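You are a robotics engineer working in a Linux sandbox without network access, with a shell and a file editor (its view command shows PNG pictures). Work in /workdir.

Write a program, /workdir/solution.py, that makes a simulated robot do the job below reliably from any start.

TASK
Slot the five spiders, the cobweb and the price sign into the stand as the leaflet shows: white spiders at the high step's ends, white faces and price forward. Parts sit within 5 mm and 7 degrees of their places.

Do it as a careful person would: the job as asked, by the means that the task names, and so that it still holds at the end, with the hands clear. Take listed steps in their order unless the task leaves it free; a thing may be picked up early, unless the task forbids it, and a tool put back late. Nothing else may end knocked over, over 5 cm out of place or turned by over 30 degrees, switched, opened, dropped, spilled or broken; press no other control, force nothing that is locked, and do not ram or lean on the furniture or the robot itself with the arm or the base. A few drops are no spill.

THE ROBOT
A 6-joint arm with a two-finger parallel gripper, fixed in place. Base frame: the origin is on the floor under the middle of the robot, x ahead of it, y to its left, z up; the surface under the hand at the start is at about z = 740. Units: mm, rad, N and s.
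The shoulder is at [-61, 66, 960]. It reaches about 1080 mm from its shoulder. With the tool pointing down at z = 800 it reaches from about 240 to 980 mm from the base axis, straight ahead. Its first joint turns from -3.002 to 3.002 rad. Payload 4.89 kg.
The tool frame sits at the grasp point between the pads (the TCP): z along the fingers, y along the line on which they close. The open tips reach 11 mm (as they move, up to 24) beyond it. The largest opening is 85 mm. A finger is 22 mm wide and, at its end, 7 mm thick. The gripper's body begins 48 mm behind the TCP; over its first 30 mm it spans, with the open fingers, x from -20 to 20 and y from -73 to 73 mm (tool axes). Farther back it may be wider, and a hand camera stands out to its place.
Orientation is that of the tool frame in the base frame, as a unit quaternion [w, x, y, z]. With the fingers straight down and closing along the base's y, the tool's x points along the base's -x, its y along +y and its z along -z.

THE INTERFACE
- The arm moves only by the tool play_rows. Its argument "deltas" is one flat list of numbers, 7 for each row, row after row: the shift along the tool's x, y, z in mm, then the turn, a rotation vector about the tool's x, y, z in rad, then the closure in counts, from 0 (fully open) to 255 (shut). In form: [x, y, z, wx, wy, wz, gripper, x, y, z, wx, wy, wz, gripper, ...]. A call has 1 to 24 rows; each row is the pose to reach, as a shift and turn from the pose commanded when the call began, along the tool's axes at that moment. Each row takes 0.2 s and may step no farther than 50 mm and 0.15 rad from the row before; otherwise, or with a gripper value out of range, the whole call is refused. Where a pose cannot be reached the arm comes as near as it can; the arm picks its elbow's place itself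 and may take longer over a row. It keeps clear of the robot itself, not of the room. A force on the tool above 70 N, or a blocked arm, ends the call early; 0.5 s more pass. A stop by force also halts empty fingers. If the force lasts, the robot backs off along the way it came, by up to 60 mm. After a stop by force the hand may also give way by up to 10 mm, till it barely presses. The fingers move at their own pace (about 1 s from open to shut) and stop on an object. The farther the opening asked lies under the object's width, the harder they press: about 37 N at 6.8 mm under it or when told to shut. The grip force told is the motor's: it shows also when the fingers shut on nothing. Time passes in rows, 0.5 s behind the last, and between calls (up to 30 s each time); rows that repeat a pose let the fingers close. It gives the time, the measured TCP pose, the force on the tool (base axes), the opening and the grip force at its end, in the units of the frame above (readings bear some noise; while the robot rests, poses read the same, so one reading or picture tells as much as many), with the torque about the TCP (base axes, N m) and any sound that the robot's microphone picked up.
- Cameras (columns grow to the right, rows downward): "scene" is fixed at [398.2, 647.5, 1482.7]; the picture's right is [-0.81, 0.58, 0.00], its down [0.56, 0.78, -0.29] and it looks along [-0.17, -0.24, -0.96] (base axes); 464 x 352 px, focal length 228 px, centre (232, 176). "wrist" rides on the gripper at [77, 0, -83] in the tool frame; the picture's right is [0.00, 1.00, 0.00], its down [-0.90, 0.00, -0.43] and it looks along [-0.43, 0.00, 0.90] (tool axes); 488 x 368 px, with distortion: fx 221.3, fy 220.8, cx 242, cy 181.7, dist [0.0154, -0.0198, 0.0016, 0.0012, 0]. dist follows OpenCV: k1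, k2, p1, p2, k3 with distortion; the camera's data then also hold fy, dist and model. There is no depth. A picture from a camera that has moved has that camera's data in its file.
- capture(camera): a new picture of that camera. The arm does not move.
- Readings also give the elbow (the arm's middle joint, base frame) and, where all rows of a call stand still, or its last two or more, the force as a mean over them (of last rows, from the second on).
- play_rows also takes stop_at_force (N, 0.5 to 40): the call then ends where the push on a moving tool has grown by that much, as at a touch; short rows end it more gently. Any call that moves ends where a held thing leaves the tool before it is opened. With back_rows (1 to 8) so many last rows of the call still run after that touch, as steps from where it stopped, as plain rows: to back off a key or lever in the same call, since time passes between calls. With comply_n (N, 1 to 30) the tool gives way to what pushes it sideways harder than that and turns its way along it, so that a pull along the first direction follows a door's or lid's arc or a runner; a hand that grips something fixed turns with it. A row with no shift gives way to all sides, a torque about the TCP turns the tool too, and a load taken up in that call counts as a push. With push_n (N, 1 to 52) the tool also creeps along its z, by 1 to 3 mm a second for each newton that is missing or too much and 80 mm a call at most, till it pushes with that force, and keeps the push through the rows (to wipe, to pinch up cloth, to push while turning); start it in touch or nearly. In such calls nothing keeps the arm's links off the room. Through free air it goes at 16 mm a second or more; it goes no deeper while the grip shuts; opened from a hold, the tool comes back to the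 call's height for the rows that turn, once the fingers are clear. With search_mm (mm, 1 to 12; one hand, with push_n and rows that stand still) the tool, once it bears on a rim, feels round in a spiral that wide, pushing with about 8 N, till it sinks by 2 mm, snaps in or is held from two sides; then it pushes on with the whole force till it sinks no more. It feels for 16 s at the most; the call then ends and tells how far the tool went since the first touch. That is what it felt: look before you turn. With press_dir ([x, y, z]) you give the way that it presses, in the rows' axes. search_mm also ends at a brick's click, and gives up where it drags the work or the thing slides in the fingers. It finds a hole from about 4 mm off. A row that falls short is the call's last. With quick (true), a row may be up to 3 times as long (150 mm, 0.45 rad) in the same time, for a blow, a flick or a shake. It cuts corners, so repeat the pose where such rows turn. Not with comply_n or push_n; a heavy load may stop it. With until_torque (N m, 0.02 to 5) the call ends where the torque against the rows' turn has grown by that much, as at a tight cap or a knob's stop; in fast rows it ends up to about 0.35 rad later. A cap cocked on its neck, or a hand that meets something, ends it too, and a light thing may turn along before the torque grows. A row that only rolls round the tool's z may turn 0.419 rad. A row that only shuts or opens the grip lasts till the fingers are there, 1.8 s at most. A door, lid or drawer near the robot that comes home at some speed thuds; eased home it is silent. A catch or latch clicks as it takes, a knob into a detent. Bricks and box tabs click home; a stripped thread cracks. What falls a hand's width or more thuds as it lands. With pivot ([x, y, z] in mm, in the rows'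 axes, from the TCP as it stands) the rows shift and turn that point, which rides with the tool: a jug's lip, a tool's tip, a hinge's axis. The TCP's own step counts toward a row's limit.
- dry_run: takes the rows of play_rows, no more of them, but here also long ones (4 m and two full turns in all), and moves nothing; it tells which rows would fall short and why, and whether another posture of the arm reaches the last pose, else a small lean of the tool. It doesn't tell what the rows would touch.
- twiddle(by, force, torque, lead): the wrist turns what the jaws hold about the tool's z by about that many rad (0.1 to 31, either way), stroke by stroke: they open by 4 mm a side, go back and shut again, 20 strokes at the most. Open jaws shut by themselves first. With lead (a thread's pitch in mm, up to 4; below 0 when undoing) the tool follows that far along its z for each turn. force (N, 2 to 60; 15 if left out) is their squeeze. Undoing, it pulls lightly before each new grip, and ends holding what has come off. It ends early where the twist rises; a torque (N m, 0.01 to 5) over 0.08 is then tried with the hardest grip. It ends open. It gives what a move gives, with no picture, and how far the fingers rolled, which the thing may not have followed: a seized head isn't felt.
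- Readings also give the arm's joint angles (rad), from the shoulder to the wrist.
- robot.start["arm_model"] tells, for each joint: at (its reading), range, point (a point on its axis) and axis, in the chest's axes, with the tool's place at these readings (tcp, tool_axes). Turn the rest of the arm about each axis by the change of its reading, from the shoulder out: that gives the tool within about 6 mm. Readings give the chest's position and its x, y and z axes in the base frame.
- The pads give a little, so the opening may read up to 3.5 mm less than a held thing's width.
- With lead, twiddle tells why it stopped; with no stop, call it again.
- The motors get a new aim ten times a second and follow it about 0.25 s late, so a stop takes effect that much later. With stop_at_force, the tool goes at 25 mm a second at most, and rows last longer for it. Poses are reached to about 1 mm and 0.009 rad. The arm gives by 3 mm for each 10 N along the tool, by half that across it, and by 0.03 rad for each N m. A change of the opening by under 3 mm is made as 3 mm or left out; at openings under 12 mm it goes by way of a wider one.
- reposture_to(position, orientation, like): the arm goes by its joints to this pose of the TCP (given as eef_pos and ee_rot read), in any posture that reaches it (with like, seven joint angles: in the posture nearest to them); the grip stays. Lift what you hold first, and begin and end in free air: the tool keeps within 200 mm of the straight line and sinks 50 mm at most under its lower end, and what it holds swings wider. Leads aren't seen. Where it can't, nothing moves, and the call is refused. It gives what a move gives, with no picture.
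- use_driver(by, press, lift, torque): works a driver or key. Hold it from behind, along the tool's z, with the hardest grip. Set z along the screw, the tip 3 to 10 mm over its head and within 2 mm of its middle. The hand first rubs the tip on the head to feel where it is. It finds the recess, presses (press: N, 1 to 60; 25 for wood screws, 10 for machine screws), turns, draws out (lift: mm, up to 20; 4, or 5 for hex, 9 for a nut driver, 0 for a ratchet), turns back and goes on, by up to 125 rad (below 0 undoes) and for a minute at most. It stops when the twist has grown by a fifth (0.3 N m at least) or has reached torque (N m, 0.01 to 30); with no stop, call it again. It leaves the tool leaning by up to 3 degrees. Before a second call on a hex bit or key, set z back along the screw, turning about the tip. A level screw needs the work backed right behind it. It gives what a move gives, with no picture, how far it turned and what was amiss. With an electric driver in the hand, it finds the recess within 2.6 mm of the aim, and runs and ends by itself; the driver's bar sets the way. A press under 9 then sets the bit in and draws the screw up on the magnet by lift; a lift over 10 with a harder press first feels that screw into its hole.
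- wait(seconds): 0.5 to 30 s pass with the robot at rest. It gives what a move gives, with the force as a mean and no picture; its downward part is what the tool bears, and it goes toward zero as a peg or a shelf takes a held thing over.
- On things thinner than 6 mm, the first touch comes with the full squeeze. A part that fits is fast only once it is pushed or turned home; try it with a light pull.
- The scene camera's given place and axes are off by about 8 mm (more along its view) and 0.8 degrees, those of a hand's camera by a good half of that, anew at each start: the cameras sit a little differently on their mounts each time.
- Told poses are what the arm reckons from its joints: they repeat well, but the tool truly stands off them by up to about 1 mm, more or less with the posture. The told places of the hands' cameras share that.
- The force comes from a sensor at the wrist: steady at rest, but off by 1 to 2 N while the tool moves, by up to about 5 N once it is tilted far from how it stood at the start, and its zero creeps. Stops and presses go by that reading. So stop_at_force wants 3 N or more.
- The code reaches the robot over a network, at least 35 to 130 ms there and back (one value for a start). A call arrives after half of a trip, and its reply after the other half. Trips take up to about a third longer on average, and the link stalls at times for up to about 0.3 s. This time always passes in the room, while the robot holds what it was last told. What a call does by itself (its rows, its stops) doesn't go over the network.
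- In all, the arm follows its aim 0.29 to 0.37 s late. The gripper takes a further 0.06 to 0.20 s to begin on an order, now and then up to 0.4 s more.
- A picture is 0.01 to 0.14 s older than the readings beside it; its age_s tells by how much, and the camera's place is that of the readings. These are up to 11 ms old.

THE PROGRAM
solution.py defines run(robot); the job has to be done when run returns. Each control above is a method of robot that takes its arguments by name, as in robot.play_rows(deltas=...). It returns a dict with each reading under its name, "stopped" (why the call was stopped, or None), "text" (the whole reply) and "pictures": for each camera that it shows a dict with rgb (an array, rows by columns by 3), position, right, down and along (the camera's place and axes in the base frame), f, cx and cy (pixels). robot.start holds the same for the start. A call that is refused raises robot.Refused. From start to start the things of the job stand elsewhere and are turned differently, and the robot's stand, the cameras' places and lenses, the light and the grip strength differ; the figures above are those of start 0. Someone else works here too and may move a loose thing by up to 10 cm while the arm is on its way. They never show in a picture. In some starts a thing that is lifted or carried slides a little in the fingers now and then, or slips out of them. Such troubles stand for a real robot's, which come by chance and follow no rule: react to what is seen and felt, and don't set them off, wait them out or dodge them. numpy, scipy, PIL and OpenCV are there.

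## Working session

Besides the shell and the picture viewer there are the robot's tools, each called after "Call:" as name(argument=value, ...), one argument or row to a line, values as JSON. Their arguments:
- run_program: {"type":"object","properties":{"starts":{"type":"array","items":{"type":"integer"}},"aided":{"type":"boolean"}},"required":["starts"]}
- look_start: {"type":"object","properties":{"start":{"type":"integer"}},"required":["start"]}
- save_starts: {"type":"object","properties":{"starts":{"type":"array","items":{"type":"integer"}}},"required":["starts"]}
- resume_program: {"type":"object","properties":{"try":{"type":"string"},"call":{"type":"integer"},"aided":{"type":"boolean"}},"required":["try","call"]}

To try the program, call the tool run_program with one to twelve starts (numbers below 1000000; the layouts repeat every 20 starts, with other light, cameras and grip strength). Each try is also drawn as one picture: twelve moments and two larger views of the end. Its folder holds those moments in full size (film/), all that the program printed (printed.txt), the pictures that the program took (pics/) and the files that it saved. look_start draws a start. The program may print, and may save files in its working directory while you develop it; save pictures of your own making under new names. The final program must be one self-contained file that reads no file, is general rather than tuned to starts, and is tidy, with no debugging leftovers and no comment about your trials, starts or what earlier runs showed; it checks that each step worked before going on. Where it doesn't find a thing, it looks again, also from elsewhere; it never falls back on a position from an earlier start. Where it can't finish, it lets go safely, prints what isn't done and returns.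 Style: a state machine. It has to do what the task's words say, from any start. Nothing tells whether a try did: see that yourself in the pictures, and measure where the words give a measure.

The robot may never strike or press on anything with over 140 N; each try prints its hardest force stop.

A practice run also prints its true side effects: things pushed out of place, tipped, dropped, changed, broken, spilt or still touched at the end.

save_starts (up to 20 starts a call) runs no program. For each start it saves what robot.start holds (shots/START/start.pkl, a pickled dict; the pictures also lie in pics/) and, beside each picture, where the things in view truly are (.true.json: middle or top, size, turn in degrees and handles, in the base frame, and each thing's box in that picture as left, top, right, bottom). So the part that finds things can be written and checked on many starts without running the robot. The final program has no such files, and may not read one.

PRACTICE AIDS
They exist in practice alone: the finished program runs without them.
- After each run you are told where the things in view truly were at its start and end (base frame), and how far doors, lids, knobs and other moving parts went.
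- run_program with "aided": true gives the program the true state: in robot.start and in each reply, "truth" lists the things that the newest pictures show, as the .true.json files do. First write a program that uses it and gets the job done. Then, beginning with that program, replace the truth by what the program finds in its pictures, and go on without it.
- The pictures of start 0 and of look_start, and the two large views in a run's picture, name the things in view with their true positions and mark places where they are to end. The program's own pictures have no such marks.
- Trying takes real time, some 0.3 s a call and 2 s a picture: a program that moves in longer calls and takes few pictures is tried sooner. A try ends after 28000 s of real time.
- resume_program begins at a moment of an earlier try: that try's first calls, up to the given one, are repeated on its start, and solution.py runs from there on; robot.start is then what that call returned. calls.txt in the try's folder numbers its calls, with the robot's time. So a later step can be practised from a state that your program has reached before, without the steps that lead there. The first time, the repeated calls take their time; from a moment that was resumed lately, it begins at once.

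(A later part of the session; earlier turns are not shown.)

```bash
cd /workdir/dev; sed -n 1,520p f_job.py
```

```text
# ---------------------------------------------------------------- the job

# The leaflet's steps: which cut-out goes into which slot.
LEAFLET = (("cobweb", 0), ("brown spider", 1), ("white spider", 2), ("white spider", 3),
           ("brown spider", 4), ("brown spider", 5), ("price sign", 6))
CARRY_TIPS = {"cobweb": 98.0, "brown spider": 24.0, "white spider": 24.0, "price sign": 15.0}
ALIKE_BEHIND = ("cobweb", "brown spider")      # these look the same from both sides
LOW_REST = -59.0        # far enough forward on the low step for the hand to clear the high row
CLUTTER = 115.0         # whatever crosses the table keeps this high above it
PATIENCE = 3            # setbacks with one cut-out, before giving up
SLIDE = 60.0            # how far a cut-out can slide down and still be in the fingers


def grip_at(x, z, side, tilt=0.0):
    """The tool in a cut-out's frame, its tips at x, z. The camera is on side +1 or -1 of x."""
    return shift(x, 0, z) @ attitude(np.pi * (side > 0), -tilt) @ shift(z=-TIPS)


def ways_in(kind, slot):
    """The ways to take a cut-out to a slot: carrying grip, places to set it down, last grip.

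    It is carried deep in the fingers. Where the hand would then meet what is already in the
    stand, it is stood on a step and taken anew: from the side in front of the cobweb, higher up
    in the low row.
    """
    x, y, z = SLOTS[slot]
    for side in (1, -1):
        carry = grip_at(0, CARRY_TIPS[kind], side)
        beside, low = (x, y - 12, z), (x, LOW_REST, STEPS[0][2])
        if slot == 1:
            for first, (out, up, tilt) in product(((-side * 95, y - 12, z), low), ((35, 30, 60), (45, 32, 45))):
                yield carry, [first, beside], grip_at(-side * out, up, side, rad(tilt))
        elif z < STEPS[1][2]:
            yield carry, [low], grip_at(-27 * np.sign(x), 47 if kind == "price sign" else 56, side)
        else:
            yield carry, [beside], carry


def pinches(shape):
    """The ways to take a lying cut-out by its edges, with the lower corner of each finger.

    The tool is tilted from the cut-out's top toward its foot. The camera is on the foot's side,
    or below zero on the top's.
    """
    width, z = shape.waist
    return [shift(0, 1.5, z) @ attitude(np.sign(tilt) * np.pi / 2, rad(tilt))
            @ shift(11 * np.sign(tilt) * (1 if abs(tilt) < 90 else -1), 0, -tips_at(width))
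            for tilt in shape.tilts]


class Part:
    def __init__(self, kind, pose, score=1.0):
        self.kind, self.pose, self.score = kind, pose, score
        self.shape = SHAPES[kind]
        self.left_at = None     # where it lies, if it fell and was left for later
        self.crowd = 0          # how many others were still standing then


class Job:
    """A state machine: each state is a method that gives the next state."""

    def __init__(self, robot):
        self.robot, self.arm = robot, Arm(robot)
        self.mount, self.stand, self.table = np.eye(4), None, TABLE
        self.loose = []         # cut-outs seen standing on the table
        self.waiting = []       # fallen ones that are left for later
        self.placed = {}        # slot number: kind
        self.part = self.slot = None
        self.grip = self.carry_grip = self.next_grip = self.last_grip = None
        self.no_load = None     # what the wrist felt just before it took hold
        self.rests = []         # where the held cut-out is set down on its way to the slot
        self.stage = 0          # which of these is next
        self.rails = []         # where cut-outs stood and none stands now
        self.upset = False      # whether the cut-out has been dropped, or was not as it seemed
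        self.fallen = None      # the pose of one that fell, with the face that shows as its front
        self.face_shows = True  # whether that is its true front
        self.tried = []         # the pinches that did not catch it
        self.visits, self.setbacks = Counter(), 0

    def run(self):
        state = self.find_stand
        state = _T.get('state') or state  #D
        while state:
            try:
                snap(self, state)  #D
                state = state()
            except Dropped as trouble:
                print(f"{state.__name__}: {trouble}")
                trace('DROP', self.part.kind, state.__name__, self.arm.reading['clock'], 'moved', (self.arm.pose @ inv(self.grip) - self.part.pose)[:3, 3])  #D
                state = self.note_drop
            except Trouble as trouble:
                print(f"{state.__name__}: {trouble}")
                trace('TROUBLE', state.__name__, trouble)  #D
                self.setbacks += 1
                state = self.back_off if self.setbacks <= PATIENCE else self.give_up
        for kind, slot in self.todo():
            print(f"Not done: no {kind} is in slot {slot + 1}.")

    def todo(self):
        return [(kind, slot) for kind, slot in LEAFLET if slot not in self.placed]

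    def count(self, what):
        """Counts one more try at something, for this slot."""
        self.visits[what, self.slot] += 1
        return self.visits[what, self.slot]

    def limit(self, what, most):
        if self.count(what) > most:
            raise Trouble(f"too many tries to {what}")

    # ------------------------------------------------------------ getting about

    def look(self):
        view = View(self.arm.picture(), self.mount)
        keep(self, view)  #D
        return view

    def seat_of(self, slot):
        return self.stand @ shift(*SLOTS[slot] - Z * SLOT_DEPTH)

    def obstacles(self):
        """Points on the stand and on the cut-outs, and points on the leaflet's side of the stand."""
        known, beyond = [np.zeros((1, 3))], np.zeros((1, 3))
        known += [apply(part.pose, part.shape.rim(15)) for part in self.loose]
        known += [apply(part.left_at, part.shape.rim(15)) for part in self.waiting]
        if self.stand is not None:
            known += [apply(self.stand, step_points(0, 25))]
            known += [apply(self.seat_of(slot), SHAPES[kind].rim(15)) for slot, kind in self.placed.items()]
            outward = upright(*self.stand[:3, 3], polar(self.stand[:3, 3])[1])
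            depth = max(260, 160 + apply(inv(outward) @ self.stand, step_points(0, 2))[:, 0].max())
            sheet = [[depth - 0.4 * abs(y) - 0.36 * (270 - z), y, z]
                     for y in range(-240, 241, 30) for z in range(120, 271, 30)]
            roof = list(product(depth + np.arange(0, 301, 50), range(-350, 351, 50), [270]))
            beyond = apply(outward, sheet + roof)
        return np.vstack(known), beyond

    def boxes(self):
        """Boxes round the hand and what it holds, with room for that to slide."""
        hand = HAND if self.fallen is None else WIDE_HAND
        if not self.arm.holding:
            return hand
        rim = apply(inv(self.grip), np.vstack([self.part.shape.rim(15), [[0, 0, -SLIDE * 0.7]]]))
        return np.vstack([hand, np.r_[(rim.max(0) + rim.min(0)) / 2, np.ptp(rim, axis=0) / 2]])

    def route(self, goal):
        """A way up, over and down to goal that is clear and in reach; None if there is none."""
        if not ARM_FOLDED - 15 < np.hypot(*stretch(goal)) < ARM_LENGTH + 8:
            return None
        known, beyond = self.obstacles()
        if self.fallen is not None and not self.arm.holding:
            known = np.vstack([known, apply(self.fallen, self.part.shape.rim(15))])
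        boxes, start = self.boxes(), self.arm.pose
        step = 12 if self.arm.holding else 40

        def cleared(pose):
            pose = shift(z=max(0, TABLE + CLUTTER - lowest(pose, boxes))) @ pose
            while clearance(pose, boxes, known) < 20:
                pose = shift(z=10) @ pose
            return pose

        first, last = cleared(start), cleared(goal)

        def over(lift, bow, hump, step):
            high, far = shift(z=lift) @ first, shift(z=lift) @ last
            path = line(first, high, step) + line(high, far, max(step, 20), bow, hump) + line(far, last, step)
            return [within_reach(pose) for pose in path]

        swings = []
        for lift, bow, hump in product((0, 50, 110), (0, 70, -70, -150), (0, 40, 90)):
            swing = over(lift, bow, hump, 40)
            if all(clearance(pose, boxes, known) > 15 for pose in swing[::-1]):
                nearness = sum(max(0, 30 - clearance(pose, boxes, beyond)) for pose in swing)
                swings.append((1.5 * lift + abs(bow) + hump + 3 * nearness, lift, bow, hump))
        for _, *swing in sorted(swings)[:8]:
            path = line(start, first, step) + over(*swing, step) + line(last, goal, step if self.fallen is None else 12)
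            path = [within_reach(pose) for pose in path[:-1]] + [goal]
            if self.arm.can_follow(path):
                return path
        return None

    def travel(self, *goals):
        """Goes to the first of these poses that can be reached. Tells whether there was one."""
        for goal in goals:
            path = self.route(goal)
            if path:
                self.arm.follow(path)
                return True
        trace('  no route', [g[:3, 3] for g in goals])  #D
        return False

    def view_of(self, target, yaw, back, height):
        """Looks at a point from so far back and above. None if the arm cannot get there."""
        eyes = [apply(upright(*target, yaw), [-back * share, 0, height - lower])
                for share, lower in ((1, 0), (0.6, 30), (1.4, 30), (0.2, 60))]
        tools, beyond = [looking(eye, target, yaw) for eye in eyes], self.obstacles()[1]
        return self.look() if self.travel(*(tool for tool in tools if clearance(tool, HAND, beyond) > 12)) else None

    # ------------------------------------------------------------ states: finding things

    def find_stand(self):
        self.limit("find the stand", 3)
        scene = View(self.robot.capture(camera="scene")["pictures"]["scene"])
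        here = polar(self.arm.pose[:3, 3])[1]
        places = [apply(upright(*SHOULDER[:2], TABLE, here + aside), X * 600) for aside in (0, -0.6, 0.6, -1.2, 1.2)]
        hint = spot_stand(scene)
        if hint is not None:
            places.insert(0, hint)
        for place in places:
            view = self.view_of(place, polar(place)[1], 90, 400)
            stand = view and guess_stand(view, self.table)
            if stand is not None:
                self.stand = stand
                return self.carry if self.arm.holding else self.calibrate_camera
        raise Trouble("the stand was not found")

    def calibrate_camera(self):
        ahead, views = polar(self.stand[:3, 3])[1] - 0.25, []
        end = 130 * np.sign(self.stand[:3, 0] @ turn(Z * ahead)[:3, 1])
        for yaw, back, aside, along in ((-2.4, 0, 0, -end), (-0.8, 100, 0, end), (0, 40, 60, 0),
                                        (0.8, 20, -60, -end), (2.4, 100, 0, end)):
            target = apply(self.stand, [along, 0, 70])
            eyes = [apply(upright(*target, ahead + yaw), [-back - more, aside, 220]) for more in (0, 50, -50, 100)]
            if self.travel(*(looking(eye, target, ahead + yaw) for eye in eyes)):
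                views.append(self.look())
        result = views and calibrate(views, self.stand)
        if not result:
            return self.find_stand
        self.mount, self.stand = result
        self.table = self.stand[2, 3]
        return self.survey

    def lacking(self):
        """The kinds of which fewer have been seen than are still to be placed."""
        wanted, seen = [kind for kind, _ in self.todo()], [part.kind for part in self.loose + self.waiting]
        return [kind for kind in SHAPES if seen.count(kind) < wanted.count(kind)]

    def note_parts(self, view, middle, reach):
        """Adds the cut-outs seen round middle. Of two in one place the likelier stays."""
        middle = np.r_[middle[:2], self.table + RAIL_FLOOR]
        kinds = sorted({kind for kind, _ in self.todo()})
        seen = [Part(kind, pose, score) for score, kind, pose in find_parts(view, middle, reach, kinds)]
        parts, self.loose = self.loose + seen, []
        for part in sorted(parts, key=lambda part: -part.score - 0.2 * (part.kind == "white spider")):
            x, y, _ = np.abs(apply(inv(self.stand), part.pose[:3, 3]))
            apart = all(np.linalg.norm((part.pose - other.pose)[:2, 3]) > 35 for other in self.loose)
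            if apart and (x > HALF_LENGTH + 20 or y > 90):
                self.loose.append(part)
        trace('  parts', [(p.kind[:3], p.pose[:2, 3].round(), round(np.degrees(yaw_of(p.pose))), round(p.score, 2)) for p in self.loose])  #D

    def survey(self):
        self.limit("find the cut-outs", 3)
        self.arm.jaws = OPEN
        bearing = polar(self.stand[:3, 3])[1]
        outward = upright(*self.stand[:3, 3], bearing)
        for out, aside in ((-60, -320), (80, 320), (60, -320), (-20, 320), (-100, -200), (100, 450),
                           (-100, -450), (0, 200), (-200, 300), (-200, -300), (200, -300), (200, 300)):
            if not self.lacking():
                break
            place = apply(outward, [out, aside, 0])
            view = self.view_of(apply(outward, [out + 40, aside, 0]), bearing - 0.15, 200, 380)
            if view:
                self.note_parts(view, place, 190)
        return self.search if self.fallen is not None and self.part.kind in self.lacking() else self.choose

    def choose(self):
        """Picks the leaflet's next step, a cut-out for it and a way to hold that."""
        if not self.todo():
            return self.finish
        if self.slot in self.placed:
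            self.upset, self.setbacks = False, 0
        self.fallen = None
        for kind, self.slot in self.todo():
            waiting = [part for part in self.waiting if part.kind == kind]
            parts = ([part for part in self.loose if part.kind == kind]
                     or [part for part in waiting if part.crowd > len(self.loose)])
            if parts or not waiting:
                break
        if not parts:
            return self.survey
        seat = self.seat_of(self.slot)
        around = np.vstack([self.obstacles()[1]] + [apply(part.pose, part.shape.rim(15)) for part in self.loose])

        def cost(option):
            part, (carry, rests, last) = option
            tools = self.stand @ shift(*rests[0]) @ last, seat @ last
            rolls = [wrist_roll(pose) for pose in (part.pose @ carry, seat @ carry, *tools)]
            cramped = max(0, *(330 - polar(apply(tool, -Z * WRIST_BACK))[0] for tool in tools))
            crowded = max(0, *(40 - clearance(tool, HAND, around) for tool in tools))
            camera_out = abs(apply(shift(*SLOTS[self.slot]) @ last, CAMERA[:3, 3])[0]) > 170
            return (np.linalg.norm((part.pose - seat)[:2, 3]) / 300 + abs(rolls[1] - rolls[0]) / 3
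                    + 10 * max(0, np.abs(rolls).max() - 2.7) + cramped / 30 + crowded / 10 + camera_out
                    + (rests[-1][2] - rests[0][2]) / 25 - 2 * part.score)

        for part, (carry, rests, last) in sorted(product(parts, ways_in(kind, self.slot)), key=cost):
            if all(self.route(pose) for pose in (part.pose @ carry, self.stand @ shift(*rests[0]) @ last, seat @ last)):
                self.part, self.rests = part, rests
                self.grip, self.carry_grip, self.last_grip = carry, carry, last
                trace('  chose', kind, part.pose[:2, 3], np.array(rests[0]), apply(last, Z * TIPS), np.degrees(angles_of(last)), 'roll', np.array([wrist_roll(p) for p in (part.pose @ carry, seat @ carry, seat @ last)]))  #D
                if part not in self.waiting:
                    return self.sight
                self.waiting.remove(part)
                self.upset, self.fallen = True, part.left_at
                return self.search
        raise Trouble(f"the arm cannot take a {kind} to its slot")

    # ------------------------------------------------------------ states: fetching

    def sight(self):
        """Looks at the cut-out from close by, just before taking it."""
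        self.limit("take the cut-out", 6)
        part = self.part
        self.arm.jaws = AJAR
        height = max(125 - CARRY_TIPS[part.kind], 82)
        if not self.travel(*(part.pose @ shift(0, -front, height) @ self.grip for front in (85, 110, 60))):
            raise Trouble(f"the {part.kind} is out of reach")
        view = self.look()
        pose, score = refit_part([view], part.kind, part.pose, (0, 1, 3, 5))
        trace('  sight', round(score, 2), six(inv(part.pose) @ pose), truth(self, part.kind, pose))  #D
        if score < SURE[part.kind] or not right_colour([view], part.kind, pose):
            return self.doubt
        part.pose = upright(*pose[:3, 3], rail_yaw(view, pose) if part.shape is SIGN else yaw_of(pose))
        return self.grasp

    def take_hold(self, pose):
        """Shuts the fingers on the cut-out standing at pose, and notes how it then lies in them."""
        self.arm.set_jaws(SHUT)
        grip = inv(pose) @ self.arm.pose
        yaw, tilt, _ = angles_of(grip)
        x, _, z = apply(grip, Z * TIPS)
        self.grip = shift(x, 0, z) @ attitude(np.pi * round(yaw / np.pi), tilt) @ shift(z=-TIPS)
        trace('  hold', self.arm.reading['finger_gap'], self.arm.reading['gripper_force'], six(inv(self.grip) @ grip), self.arm.force @ pose[:3, :3])  #D
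        return self.arm.holding

    def close_on(self, pose, goal):
        """Slides the fingers over the cut-out at pose and takes hold. Tells whether that worked."""
        blocked = self.arm.move(goal, 4, stop_at=5)
        self.no_load, self.stage = self.arm.load(), 0
        return not blocked and self.take_hold(pose)

    def grasp(self):
        arm, goal = self.arm, self.part.pose @ self.grip
        above = shift(z=arm.pose[2, 3] - goal[2, 3]) @ goal
        arm.move(above)
        if not self.close_on(self.part.pose, goal):
            trace('  GRASP FAILED', six(inv(goal) @ arm.pose), arm.force)  #D
            arm.set_jaws(AJAR)
            arm.move(above, 10)
            return self.doubt
        self.loose.remove(self.part)
        self.rails.append(self.part.pose)
        return self.draw_out

    def draw_out(self):
        """Lifts the cut-out from its rails. If it binds and the board comes along, turns to free it."""
        self.limit("free the cut-out from its rails", 10)
        arm, low = self.arm, self.arm.pose
        arm.rise(12, 4)
        force, twist = arm.load() - self.no_load
        trace('  pull', round(force, 1), round(twist, 2))  #D
        if force > -2.4:
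            return self.carry
        arm.move(low, 3, stop_at=8)
        arm.move(arm.pose @ turn(-Z * 0.014 * np.sign(twist)))
        return self.draw_out

    def carry(self):
        """Takes the cut-out to above the stand and makes sure where the slot is."""
        self.limit("find the slot", 8)
        x, y, _ = self.rests[self.stage]
        y = min(y, SLOTS[self.slot, 1] - 35)
        heights = (154, 134) if self.slot == 0 else (185, 150)
        if not self.travel(*(self.stand @ shift(x, y, up) @ self.grip for up in heights)):
            raise Trouble("the stand is out of reach")
        view = self.look()
        stand = fit_stand(view, self.stand, self.slot)
        trace('  stand', stand is not None and six(inv(self.stand) @ stand), [k for k, _ in match_slots(view, self.stand, 4)])  #D
        if stand is None:
            return self.find_stand
        self.stand = stand
        self.arm.move(self.rest() @ shift(z=SLIDE + 5) @ self.grip, 12)
        return self.feel

    # ------------------------------------------------------------ states: slotting in

    def rest(self):
        return self.stand @ shift(*self.rests[self.stage])

    def foot(self, place):
        """Where the held cut-out's foot is reckoned to be, seen from a place."""
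        return (inv(place) @ self.arm.pose @ inv(self.grip))[:3, 3]

    def hop(self, stage):
        """Takes the cut-out from where it is on the stand to just above another of its rests."""
        self.stage = stage
        above = self.rest() @ shift(z=6) @ self.grip
        higher = max(0, above[2, 3] - self.arm.pose[2, 3])
        self.arm.rise(1.5 * higher, 8)      # over a step, with room to slide
        self.arm.move(shift(z=self.arm.pose[2, 3] - above[2, 3]) @ above, 12)

    def touch_down(self, rest):
        """Lowers the foot onto a place. Gives how much sooner it touched than reckoned."""
        near = rest @ shift(z=min(4, self.foot(rest)[2])) @ self.grip
        path = line(self.arm.pose, near, 2.5) + line(near, rest @ shift(z=-8) @ self.grip, 1.0)
        if not self.arm.follow(path, stop_at=3):
            raise Trouble("nothing was felt where the cut-out was to stand")
        early = self.foot(rest)[2]
        self.grip = shift(z=early) @ self.grip
        return early

    def look_along(self):
        """Looks down on the cut-out at its rest: how far it lies off, and whether the stand has moved."""
        view = self.look()
        stand = fit_stand(view, self.stand, self.slot)
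        sure = len(match_slots(view, self.stand, 6)) > 1
        if sure and np.linalg.norm(apply(stand - self.stand, SLOTS[self.slot])) > 1.5:
            trace('  STAND MOVED', six(inv(self.stand) @ stand))  #D
            self.stand = stand
        held = view, self.part.shape, self.arm.pose @ inv(self.grip)
        return measure_held(*held, 22) or measure_held(*held, 34) or 0.0

    def feel(self, settled=False):
        """Stands the cut-out beside its slot, and finds out how it lies in the fingers."""
        self.limit("set the cut-out down", 16)
        early = self.touch_down(self.rest())
        tilted = abs(angles_of(self.grip)[1]) > 0.2
        along = 0.0 if tilted else self.look_along()
        trace('  feel early', early.round(2), 'band', round(along, 2) or None, 'tips', apply(self.grip, Z * TIPS), '' if tilted else truth(self, self.part.kind, self.arm.pose @ inv(self.grip)))  #D
        self.grip = shift(-along) @ self.grip
        off = np.linalg.norm((self.grip - self.last_grip)[:3, 3]) > 3.5
        slid = abs(early) > 1.5 or (abs(along) > 1.5 and not settled) or (tilted and off)
        astray = off and self.last_grip is not self.carry_grip
        if slid and self.stage > 0:         # in front of the cobweb there is no room to take it from above
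            return self.return_to_rest
        if slid or astray:
            self.next_grip = shift(z=14) @ self.carry_grip if slid else self.last_grip
            return self.regrip
        if self.stage == len(self.rests) - 1:
            return self.insert
        self.hop(self.stage + 1)
        return self.feel

    def regrip(self):
        """Lets the cut-out stand straight between loose fingers, and takes it anew."""
        arm, rest = self.arm, self.rest()
        x, y, _ = self.foot(rest)
        standing = rest @ shift(x, y)
        tips, goal = arm.pose @ shift(z=TIPS), standing @ self.next_grip @ shift(z=TIPS)
        higher = shift(z=np.clip(max(goal[2, 3], rest[2, 3] + 40) - tips[2, 3], 0, 16)) @ tips   # frees the palm
        arm.set_jaws(LOOSE)
        arm.follow([pose @ shift(z=-TIPS) for pose in line(tips, higher, 6) + line(higher, goal, 6)])
        if not self.take_hold(standing):
            raise Dropped("it slipped out of the fingers")
        arm.rise(3)
        return self.feel_again

    def feel_again(self):
        return self.feel(settled=True)

    def probe(self, mouth, depth, hinge=np.inf):
        """Feels for a slot with light touches, each where the earlier ones make it likeliest.

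        Pushes the cut-out home there, and tells whether it went in. One that can swing about a
        hinge at some height is swung across the slot, not shifted.
        """
        arm = self.arm
        x, y = np.meshgrid(*[np.arange(-6, 6.1, 0.2)] * 2, indexing="ij")
        spread = (x / 1.3) ** 2 + (y / (1 + 80 / hinge)) ** 2
        belief = np.exp(-spread / 0.8) + 0.02 * np.exp(-spread / 8)
        for _ in range(8):
            best = uniform_filter(belief, 8).argmax()
            aim = mouth @ shift(x.flat[best], y.flat[best]) @ turn(X * y.flat[best] / hinge)
            for _ in range(3):
                arm.move(aim @ shift(z=2.5) @ self.grip, 6)
                if np.abs(self.foot(aim)[:2]).max() < 0.45:
                    break
            free = arm.force
            arm.move(aim @ shift(z=-4) @ self.grip, 1.0, stop_at=3)
            trace('  peck', apply(inv(mouth), aim[:3, 3])[:2], self.foot(mouth), (arm.force - free) @ mouth[:3, :3])  #D
            if self.foot(mouth)[2] < -0.5:
                arm.move(aim @ shift(z=-depth - 2) @ self.grip, 1.0, stop_at=7)
                trace('  push', self.foot(mouth), (arm.force - free) @ mouth[:3, :3])  #D
            foot = self.foot(mouth)
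            if foot[2] < -5.5:
                return True
            miss = np.maximum(np.abs(x - foot[0]), np.abs(y - foot[1]))
            if foot[2] < -0.5:      # caught on the chamfer, which pushes toward the middle
                push = (arm.force - free) @ mouth[:3, :3]
                toward = ramp((x - foot[0]) * push[0] + (y - foot[1]) * push[1], -0.4, 0.4)
                belief *= 0.05 + ramp(miss, 2.2, 1.5) * ramp(miss, 0.2, 0.8) * toward
            else:
                belief *= 0.1 + ramp(miss, 0.7, 1.3)
            arm.rise(3 - foot[2])
            if foot[2] > 1:         # it has slid in the fingers
                break
        return False

    def insert(self):
        self.arm.rise(3)
        went_in = self.probe(self.stand @ shift(*SLOTS[self.slot]), SLOT_DEPTH)
        return self.release if went_in else self.return_to_rest

    def return_to_rest(self):
        self.limit("slot the cut-out in", 3)
        self.hop(0)
        self.touch_down(self.rest())
        self.next_grip = shift(z=14) @ self.carry_grip
        return self.regrip

    def release(self):
        self.arm.set_jaws(AJAR if self.last_grip is self.carry_grip else FREE)
        self.placed[self.slot] = self.part.kind
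        trace('  released F', self.arm.force @ self.stand[:3, :3])  #D
        self.arm.rise(self.part.shape.height + 15 - apply(self.grip, Z * TIPS)[2], 8)
        return self.check

    def views_of_seat(self):
        """Pictures of the slot's cut-out from the front, one from each place that can be reached."""
        seat, height = self.seat_of(self.slot), self.part.shape.height
        tips = max(height + 30, 185 - SLOTS[self.slot, 2])
        near, *far = [[seat @ shift(y=-front) @ grip_at(0, tips + higher, side) for side in (1, -1)]
```

```bash
cd /workdir/dev; sed -n 520,900p f_job.py
```

```text
        near, *far = [[seat @ shift(y=-front) @ grip_at(0, tips + higher, side) for side in (1, -1)]
                      for front, higher in ((70, 0), (110, -25), (130, 20))]
        near.sort(key=lambda pose: abs(wrist_roll(pose) - wrist_roll(self.arm.pose)))
        for places in (near, *far):
            if self.travel(*places):
                yield self.look()
        for aside in (0, -0.6, 0.6):
            yield self.view_of(apply(seat, Z * height / 2), yaw_of(seat) + np.pi / 2 + aside, 130, 260)

    def is_seated(self, pose):
        off = inv(self.seat_of(self.slot)) @ pose
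        return all(np.abs(off[:3, 3]) < (4, 5, 7.5)) and off.diagonal().min() > np.cos(rad(6))

    def check(self):
        """Looks whether the cut-out has stayed in its slot, if need be from several places."""
        seat, kind = self.seat_of(self.slot), self.part.kind
        self.arm.jaws = AJAR
        for view in filter(None, self.views_of_seat()):
            pose, score = refit_part([view], kind, seat, (0, 2, 3, 4))
            trace('  seated', self.slot, round(score, 2), six(inv(seat) @ pose), right_colour([view], kind, pose), truth(self, kind, seat))  #D
            if score > SURE[kind] and self.is_seated(pose):
                return self.choose
        del self.placed[self.slot]
        self.fallen = seat
        return self.size_up

    def finish(self):
        self.arm.rise(40)
        print("All seven cut-outs are in their slots.")
        trace('END', [(k, truth(self, kind, self.seat_of(k), True)) for k, kind in self.placed.items()])  #D

    # ------------------------------------------------------------ states: setbacks

    def views_round(self, place, height):
        """Pictures of a place from above, from three sides."""
        views = [self.view_of(place, polar(place)[1] + yaw, 0.35 * height, height) for yaw in (-0.2, -2.2, 1.9)]
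        return list(filter(None, views))

    def views_across(self, place, yaw):
        """Slanting pictures of both faces of what stands at a place, turned by yaw."""
        views = [self.view_of(place, yaw + aside, 210, 290) for aside in (1.1, 2.0, -2.0, -1.1)]
        return list(filter(None, views))

    def doubt(self):
        """A cut-out is not as it seemed. Its board may have been moved, or else it lies or leans."""
        part, self.fallen = self.part, self.part.pose
        if self.upset:
            self.loose.remove(part)
            return self.size_up
        self.upset = True
        self.loose = [other for other in self.loose if np.linalg.norm((other.pose - part.pose)[:2, 3]) > 200]
        return self.survey

    def note_drop(self):
        """Notes where the cut-out was let go of, and looks whether it fell back into its rails."""
        home, tips = self.part.pose, apply(self.arm.pose, Z * TIPS)
        self.upset, self.fallen = True, upright(*tips[:2], self.table, yaw_of(self.arm.pose @ inv(self.grip)))
        self.arm.jaws = OPEN
        if np.linalg.norm(tips[:2] - home[:2, 3]) < 60:
            view = self.view_of(home[:3, 3], yaw_of(home) + np.pi / 2, 140, 330)
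            if view:
                self.note_parts(view, home[:3, 3], 15)
        return self.search if self.part.kind in self.lacking() else self.choose

    def search(self):
        """Looks for a cut-out that lies or leans round where it was last known to be."""
        self.limit("find what was dropped", 8)
        kind, last = self.part.kind, apply(self.fallen, Z * self.part.shape.hub)
        lost = upright(*last[:2], self.table, polar(last)[1])
        self.arm.jaws = OPEN
        standing = [part.pose for part in self.loose] + [self.seat_of(slot) for slot in self.placed]
        places = apply(lost, [[0, 0, 0], [0, 0, 0], [-120, 0, 0], [0, 200, 0], [0, -200, 0], [150, 0, 0]])
        for number, place in enumerate(places):
            views = self.views_across(place, yaw_of(self.fallen)) if number == 1 else self.views_round(place, 330)
            score, pose = find_fallen(views, kind, place, 160, standing)
            trace('  FELL', round(score, 2), pose is not None and (apply(pose, Z * self.part.shape.height / 2), np.degrees(np.arccos([-pose[2, 1], pose[2, 2]]))), [(t['centre'], t['yaw'], t['tilt']) for t in _T['truth'] or [] if _KIND.get(t['name']) == self.part.kind and t['tilt'] not in range(86, 95)], 'from', last)  #D
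            if score > FOUND[kind]:
                self.fallen = pose
                return self.size_up
        raise Trouble(f"the dropped {kind} was not found")

    def room_for(self, tool, hand=WIDE_HAND):
        """How much room the hand and the arm have, coming straight down to a pose."""
        known, beyond = self.obstacles()
        return min(lowest(tool, hand[hand[:, 2] < -15]) - self.table - 6, clearance(tool, hand, beyond) + 2,
                   *(clearance(shift(z=height) @ tool, hand, known) for height in (0, 20, 50, 90)), leeway(tool))

    def cramped(self, tool):
        """Whether the wrist may brush against something at a pose."""
        return np.linalg.norm(wrist_joints(tool)[:, None] - np.vstack(self.obstacles()), axis=2).min() < 70

    def fronts(self, pose):
        """A pose of the fallen cut-out, each way round that it may go into its slot."""
        return [pose @ turn(Z * np.pi * back) for back in (False, True)
                if back != self.face_shows or self.part.kind in ALIKE_BEHIND]

    def face_grips(self, pose):
        """The ways with room to take a cut-out at pose by its faces: the grip, and how deep it goes."""
        shape, in_slot = self.part.shape, np.linalg.norm((pose - self.seat_of(self.slot))[:3, 3]) < 6
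        top = shift(z=shape.crown - CARRY_TIPS[self.part.kind]) @ self.carry_grip
        grips = [(shape.alike[sector] @ shift(z=-depth) @ top, depth)
                 for sector, depth in product((0, 1, -1) if shape is COBWEB else [0], (42, 33, 25, 19, 15, 11))]
        for grip, depth in grips + [(self.last_grip, 40)]:
            tools = pose @ grip, pose @ grip @ shift(z=-depth - 20)
            as_slotted = in_slot and grip is self.last_grip and leeway(tools[0]) > 2
            if as_slotted or min(self.room_for(tool, SLIM_HAND) for tool in tools) > 2:
                yield grip, depth

    def holders(self, grip):
        """Where a pinched cut-out can be stood, best first: the mouth, and the rails if it is not a slot."""
        if self.part.shape is COBWEB or grip[2, 2] > -0.45:
            return iter(())
        places = [(self.stand @ shift(*SLOTS[slot]), None) for kind, slot in self.todo()
                  if SHAPES[kind] is self.part.shape]
        places += [(rail @ shift(z=RAIL_DEPTH), rail) for rail in self.rails
                   if all(np.linalg.norm((rail - part.pose)[:3, 3]) > 30 for part in self.loose)]
        ranked = []
        for (place, rail), yaw in product(places, (0, np.pi)):
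            mouth = place @ turn(Z * yaw)
            foot = mouth @ shift(z=-SLOT_DEPTH)
            room, done = self.room_for(foot @ grip), any(map(self.is_seated, self.fronts(foot)))
            if room > 4 and (done or rail is not None or any(any(self.face_grips(way)) for way in self.fronts(foot))):
                cost = 25 * self.cramped(foot @ grip) - min(room, 20) - 20 * done - 10 * (rail is None)
                ranked.append((cost, mouth, rail))
        trace('  holders', [(round(r[0]), r[2] is None) for r in sorted(ranked, key=RANK)[:5]])  #D
        return ((mouth, rail) for _, mouth, rail in sorted(ranked, key=RANK)
                if all(self.route(mouth @ shift(0, y, z) @ grip) for y, z in ((0, -SLOT_DEPTH), (-30, 60))))

    def lays(self, grip):
        """Where a pinched cut-out can be laid so as to take it better, best first.

        The cobweb is leant on the high step, with its top jutting out. The others lie flat.
        """
        (front, back, height), shape = STEPS[1], self.part.shape
        if shape is COBWEB:
            leant = turn(X * rad(-54)) @ shift(0, -1.5, -height / np.cos(rad(54)))
            places = [upright(0, edge, height, yaw) @ leant for edge, yaw in ((front, 0), (back, np.pi))]
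            hand, takes = SLIM_HAND, [grip_at(0, 150, side) for side in (1, -1)]
        else:
            flat = turn(X * rad(-90)) @ shift(0, -1.5, -shape.hub)
            places = [upright(0, y, 0, yaw) @ flat for y, yaw in product((-155, 155), rad(range(0, 360, 60)))]
            hand, takes = WIDE_HAND, [take for take in pinches(shape) if next(self.holders(take), None)]
        rails = np.array(self.rails + [part.pose for part in self.loose])[:, :3, 3]
        options = []
        for x, place in product((0, -100, 100), places):
            pose = self.stand @ shift(x) @ place
            aside = np.linalg.norm(rails[:, None] - apply(pose, shape.rim(15)), axis=2).min() - 70
            room = min(self.room_for(pose @ grip), aside, polar(apply(pose, Z * shape.hub))[0] - 300)
            for take in takes if room > 1 else ():
                least = min(room, self.room_for(pose @ take @ shift(z=-30), hand))
                if least > 1:
                    options.append((25 * (self.cramped(pose @ grip) + self.cramped(pose @ take)) - least, pose, take))
        trace('  lays', sorted(round(o[0]) for o in options)[:4])  #D
        return (pose for _, pose, take in sorted(options, key=RANK)
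                if self.route(pose @ grip) and self.route(pose @ take))

    def size_up(self):
        """Looks at a fallen cut-out from close by."""
        self.limit("pick the cut-out up", 8)
        kind, half = self.part.kind, self.part.shape.height / 2
        self.arm.jaws, up = OPEN, -self.fallen[:3, 1]
        middle = apply(self.fallen, Z * half) + 70 * (up - up[2] * Z)
        views = self.views_round(middle, 240) or self.views_round(middle, 330)
        pose, score = refit_fallen(views, kind, self.fallen) if views else (self.fallen, 0)
        trace('  close', round(score, 2), six(inv(self.fallen) @ pose), 'tilt', np.degrees(np.arccos([-pose[2, 1], pose[2, 2]])), 'middle', apply(pose, Z * half))  #D
        if score < FOUND[kind]:
            return self.search
        self.fallen, self.face_shows = pose, right_colour(views, kind, pose)
        if any(map(self.is_seated, self.fronts(pose))):
            self.placed[self.slot] = kind
            return self.choose
        return self.take_by_faces

    def take_by_faces(self):
        """Takes a cut-out that stands or leans as it would from its rails, if its top is free."""
        arm = self.arm
        arm.jaws = jaws_for(10)
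        ways = [(pose, *way) for pose in self.fronts(self.fallen) for way in self.face_grips(pose)]
        for pose, grip, depth in sorted(ways, key=lambda way: 100 * abs(way[1][0, 2]) - way[2]):
            goal, near = pose @ grip, pose @ grip @ shift(z=-depth - 20)
            if self.route(goal) and self.route(self.seat_of(self.slot) @ grip) and self.travel(near):
                break
        else:
            return self.pinch
        trace('  by faces', depth, np.degrees(angles_of(grip)))  #D
        if not self.close_on(pose, goal):
            trace('  TOP FAILED', six(inv(goal) @ arm.pose), arm.force)  #D
            arm.jaws = jaws_for(10)
            arm.move(near, 3)
            return self.size_up if self.count("take it by its faces") % 2 else self.pinch
        self.fallen = None
        return self.draw_out

    def pinch(self):
        """Takes a fallen cut-out by its edges: if it can be, so that it can be stood up at once."""
        arm, pose, width = self.arm, self.fallen, self.part.shape.waist[0]
        arm.jaws = jaws_for(width + 7)
        if min(np.linalg.norm((pose - self.seat_of(slot))[:3, 3]) for slot in range(len(SLOTS))) < 12:
            raise Trouble(f"the {self.part.kind} is stuck askew in the stand")
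        grips = pinches(self.part.shape)
        rooms = [self.room_for(pose @ grip) for grip in grips]
        trace('  rooms', np.round(rooms))  #D
        ways = [(self.tried.count(number), self.cramped(pose @ grips[number]), second, -min(room, 8), number)
                for (number, room), second in product(enumerate(rooms), (False, True)) if room > 1]
        for _, _, second, _, number in sorted(ways):
            grip = grips[number]
            if self.route(pose @ grip) and next((self.lays if second else self.holders)(grip), None) is not None:
                self.tried.append(number)
                if self.travel(pose @ shift(y=-22) @ grip):
                    break
        else:
            return self.drag
        short = tips_at(width) - tips_at(width + 7)
        arm.move(pose @ shift(y=-8) @ grip @ shift(z=short), 3, stop_at=5)
        arm.move(pose @ shift(y=0.8) @ grip @ shift(z=short), 0.7, stop_at=3)
        trace('  down', six(inv(pose) @ arm.pose @ shift(z=-short) @ inv(grip)), np.degrees(angles_of(grip)), arm.force)  #D
        arm.move(arm.pose @ shift(z=-short))
        arm.set_jaws(SHUT)
        self.grip = inv(pose) @ arm.pose
        trace('  pinched', arm.reading['finger_gap'], arm.reading['gripper_force'], arm.force)  #D
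        self.look()  #D
        if abs(arm.reading["finger_gap"] - width + 1) > 6:
            self.let_go()
            arm.move(within_reach(shift(z=50) @ arm.pose), 6)
            return self.search
        arm.rise(15, 3)
        self.tried = []
        return self.lay_down if second else self.stand_up

    def drags(self):
        """The ways to draw the fallen cut-out toward free table, best first: the tool on it, and the shift."""
        pose, shape, face = self.fallen, self.part.shape, -self.fallen[:3, 1]
        rim, hub = apply(pose, shape.rim(6)), apply(pose, Z * shape.hub)
        rails = [apply(rail, np.outer(range(-40, 41, 10), X) + Z * RAIL_DEPTH) for rail in self.rails]
        things = np.vstack([self.obstacles()[0], *rails])
        every = KDTree(things[:, :2])
        higher = KDTree(things[things[:, 2] > rim[:, 2].min() + 4, :2])
        options = []
        for bearing, length in product(rad(range(0, 360, 15)), (70, 120, 170)):
            way = turn(Z * bearing)[:3, 0]
            end = np.r_[(hub + way * length)[:2], self.table]
            gaps = np.array([higher.query((rim + way * step)[:, :2])[0].min() for step in range(5, length, 5)])
            room = min(every.query((rim + way * length)[:, :2])[0].min(), polar(end)[0] - 300, 50)
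            room += min(self.room_for(shift(*end) @ attitude(polar(end)[1]) @ shift(z=-TIPS)), 30)
            options.append((np.maximum(8 - gaps, 0).sum() - room - 60 * way @ face + 0.1 * length, way, length))
        for cost, way, length in sorted(options, key=RANK)[:12]:
            ahead = way - face * (way @ face)
            spot = hub + 12 * ahead + 1.5 * face if face[2] > 0.6 else rim[rim[:, 2].argmax()]
            tools = [shift(*spot) @ turn(np.cross(Z, way) * lean) @ attitude(yaw) @ shift(z=-TIPS)
                     for lean, yaw in product((0, 0.35), rad(range(0, 360, 30)))]
            rooms = [min(self.room_for(shift(*way * step + Z * 6) @ tool, SLIM_HAND)
                         for step in np.linspace(0, length, 5)) for tool in tools]
            trace('  drags', round(cost), way, length, round(max(rooms)))  #D
            for number in np.argsort(-np.minimum(rooms, 25), kind="stable")[:3]:
                if rooms[number] > 5:
                    yield tools[number], way * length

    def drag(self):
        """Draws a cut-out that the open hand cannot get at into the open, under the shut finger tips."""
        arm = self.arm
        if self.count("drag") > 2:
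            return self.put_off
        arm.set_jaws(SHUT)
        for tool, way in self.drags():
            if self.route(shift(*way) @ tool) and self.travel(shift(z=25) @ tool):
                break
        else:
            return self.put_off
        if arm.move(shift(z=-8) @ tool, 2, stop_at=3):
            trace('  on it', six(inv(tool) @ arm.pose), arm.force)  #D
            for _ in range(3):
                arm.follow(line(arm.pose, shift(*way / 3) @ arm.pose, 2.5), push_n=4)
                trace('  dragged', (arm.pose - tool)[:3, 3], arm.force)  #D
            self.fallen = shift(*way) @ self.fallen
        arm.rise(40, 8)
        return self.search

    def put_off(self):
        """Leaves a fallen cut-out till more of those that stand in the way have been taken."""
        if not self.loose:
            raise Trouble(f"the hand cannot get at the fallen {self.part.kind}")
        self.part.left_at, self.part.crowd = self.fallen, len(self.loose)
        self.waiting.append(self.part)
        return self.choose

    def let_go(self):
        self.arm.set_jaws(jaws_for(min(self.arm.reading["finger_gap"] + 7, 85)))

    def lay_down(self):
        """Lays a pinched cut-out where it can be taken in a better way."""
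        arm, pose = self.arm, next(self.lays(self.grip), None)
        if pose is None or not self.travel(shift(z=25) @ pose @ self.grip):
            raise Trouble(f"there is nowhere to lay the {self.part.kind}")
        self.look()  #D
        arm.move(shift(z=-3) @ pose @ self.grip, 1.5, stop_at=3)
        trace('  propped', six(inv(pose) @ arm.pose @ inv(self.grip)), arm.force, truth(self, self.part.kind, shift(z=25) @ pose))  #D
        self.let_go()
        self.fallen = pose
        arm.move(arm.pose @ shift(z=-60), 6)
        return self.search

    def stand_up(self):
        """Turns a pinched cut-out upright and stands it in its slot, or else in another or in empty rails."""
        self.limit("stand the cut-out up", 10)
        arm, part, hinge = self.arm, self.part, self.part.shape.waist[1]
        mouth, rail = next(self.holders(self.grip), (None, None))
        if mouth is None or not self.travel(mouth @ shift(0, -6, 45) @ self.grip):
            raise Trouble(f"there is nowhere to stand the {part.kind}")
        view = self.look()
        pose, score = refit_part([view], part.kind, arm.pose @ inv(self.grip), (0, 2, 4), hinge)
        trace('  in hand', rail is None, round(score, 2), six(self.grip @ inv(arm.pose) @ pose), truth(self, part.kind, pose), arm.reading['finger_gap'])  #D
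        if score > SURE[part.kind] - 0.1:
            self.grip = inv(pose) @ arm.pose
        self.face_shows = right_colour([view], part.kind, pose)
        depth, sunk, askew = SLOT_DEPTH, 0, np.eye(4)
        if rail is not None:
            corner = shift(part.shape.outline[0, 0])
            depth, sunk, askew = RAIL_DEPTH, RAIL_DEPTH, corner @ turn(Y * 0.12) @ inv(corner)     # corner first
            mouth = fit_groove(view, mouth)
            if mouth is None:
                self.rails = [other for other in self.rails if other is not rail]
                return self.stand_up
        arm.move(mouth @ shift(0, -12, 8 - sunk) @ self.grip, 6)
        self.touch_down(mouth @ shift(0, -12, -sunk))
        arm.rise(3 + sunk, 4)
        if not self.probe(mouth @ askew, depth, hinge):
            arm.rise(15, 6)
            return self.stand_up
        arm.move(arm.pose @ inv(askew @ self.grip) @ self.grip, 2, stop_at=8)
        trace('  stood', six(inv(mouth) @ arm.pose @ inv(self.grip)), arm.force)  #D
        self.let_go()
        self.fallen = mouth @ shift(z=-depth)
        for step, way in ((4, [0, -15, 6]), (12, [0, -15, 60])):
            arm.move(shift(*mouth[:3, :3] @ way) @ arm.pose, step)
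        if rail is not None:
            part.pose = self.fronts(self.fallen)[0]
            self.loose.append(part)
            return self.choose
        if not any(map(self.is_seated, self.fronts(self.fallen))):      # the wrong slot, or back to front
            return self.take_by_faces
        self.placed[self.slot], self.fallen = part.kind, None
        return self.check

    def back_off(self):
        """Lifts the hand clear and takes the step up again."""
        self.visits.clear()
        if self.arm.jaws == LOOSE:
            self.arm.set_jaws(SHUT)
        path = line(self.arm.pose, within_reach(shift(z=25) @ self.arm.pose), 6)
        if self.arm.can_follow(path):
            self.arm.follow(path)
        if self.arm.holding:
            return self.carry if self.fallen is None else self.lay_down
        self.loose = []
        return self.find_stand if self.slot is None else self.survey

    def give_up(self):
        """Sets down what is held: where it was taken from, or else where it is."""
        arm = self.arm
        if not arm.holding:
            return None
        home = self.part.pose if self.fallen is None else self.fallen
        with suppress(Trouble):
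            self.travel(shift(z=SLIDE) @ home @ self.grip)
        with suppress(Trouble):
            arm.move(shift(z=self.table - arm.pose[2, 3]) @ arm.pose, 2.5, stop_at=4)
        with suppress(Trouble):
            self.let_go()
            arm.rise(100, 8)


def run(robot):
    Job(robot).run()
```

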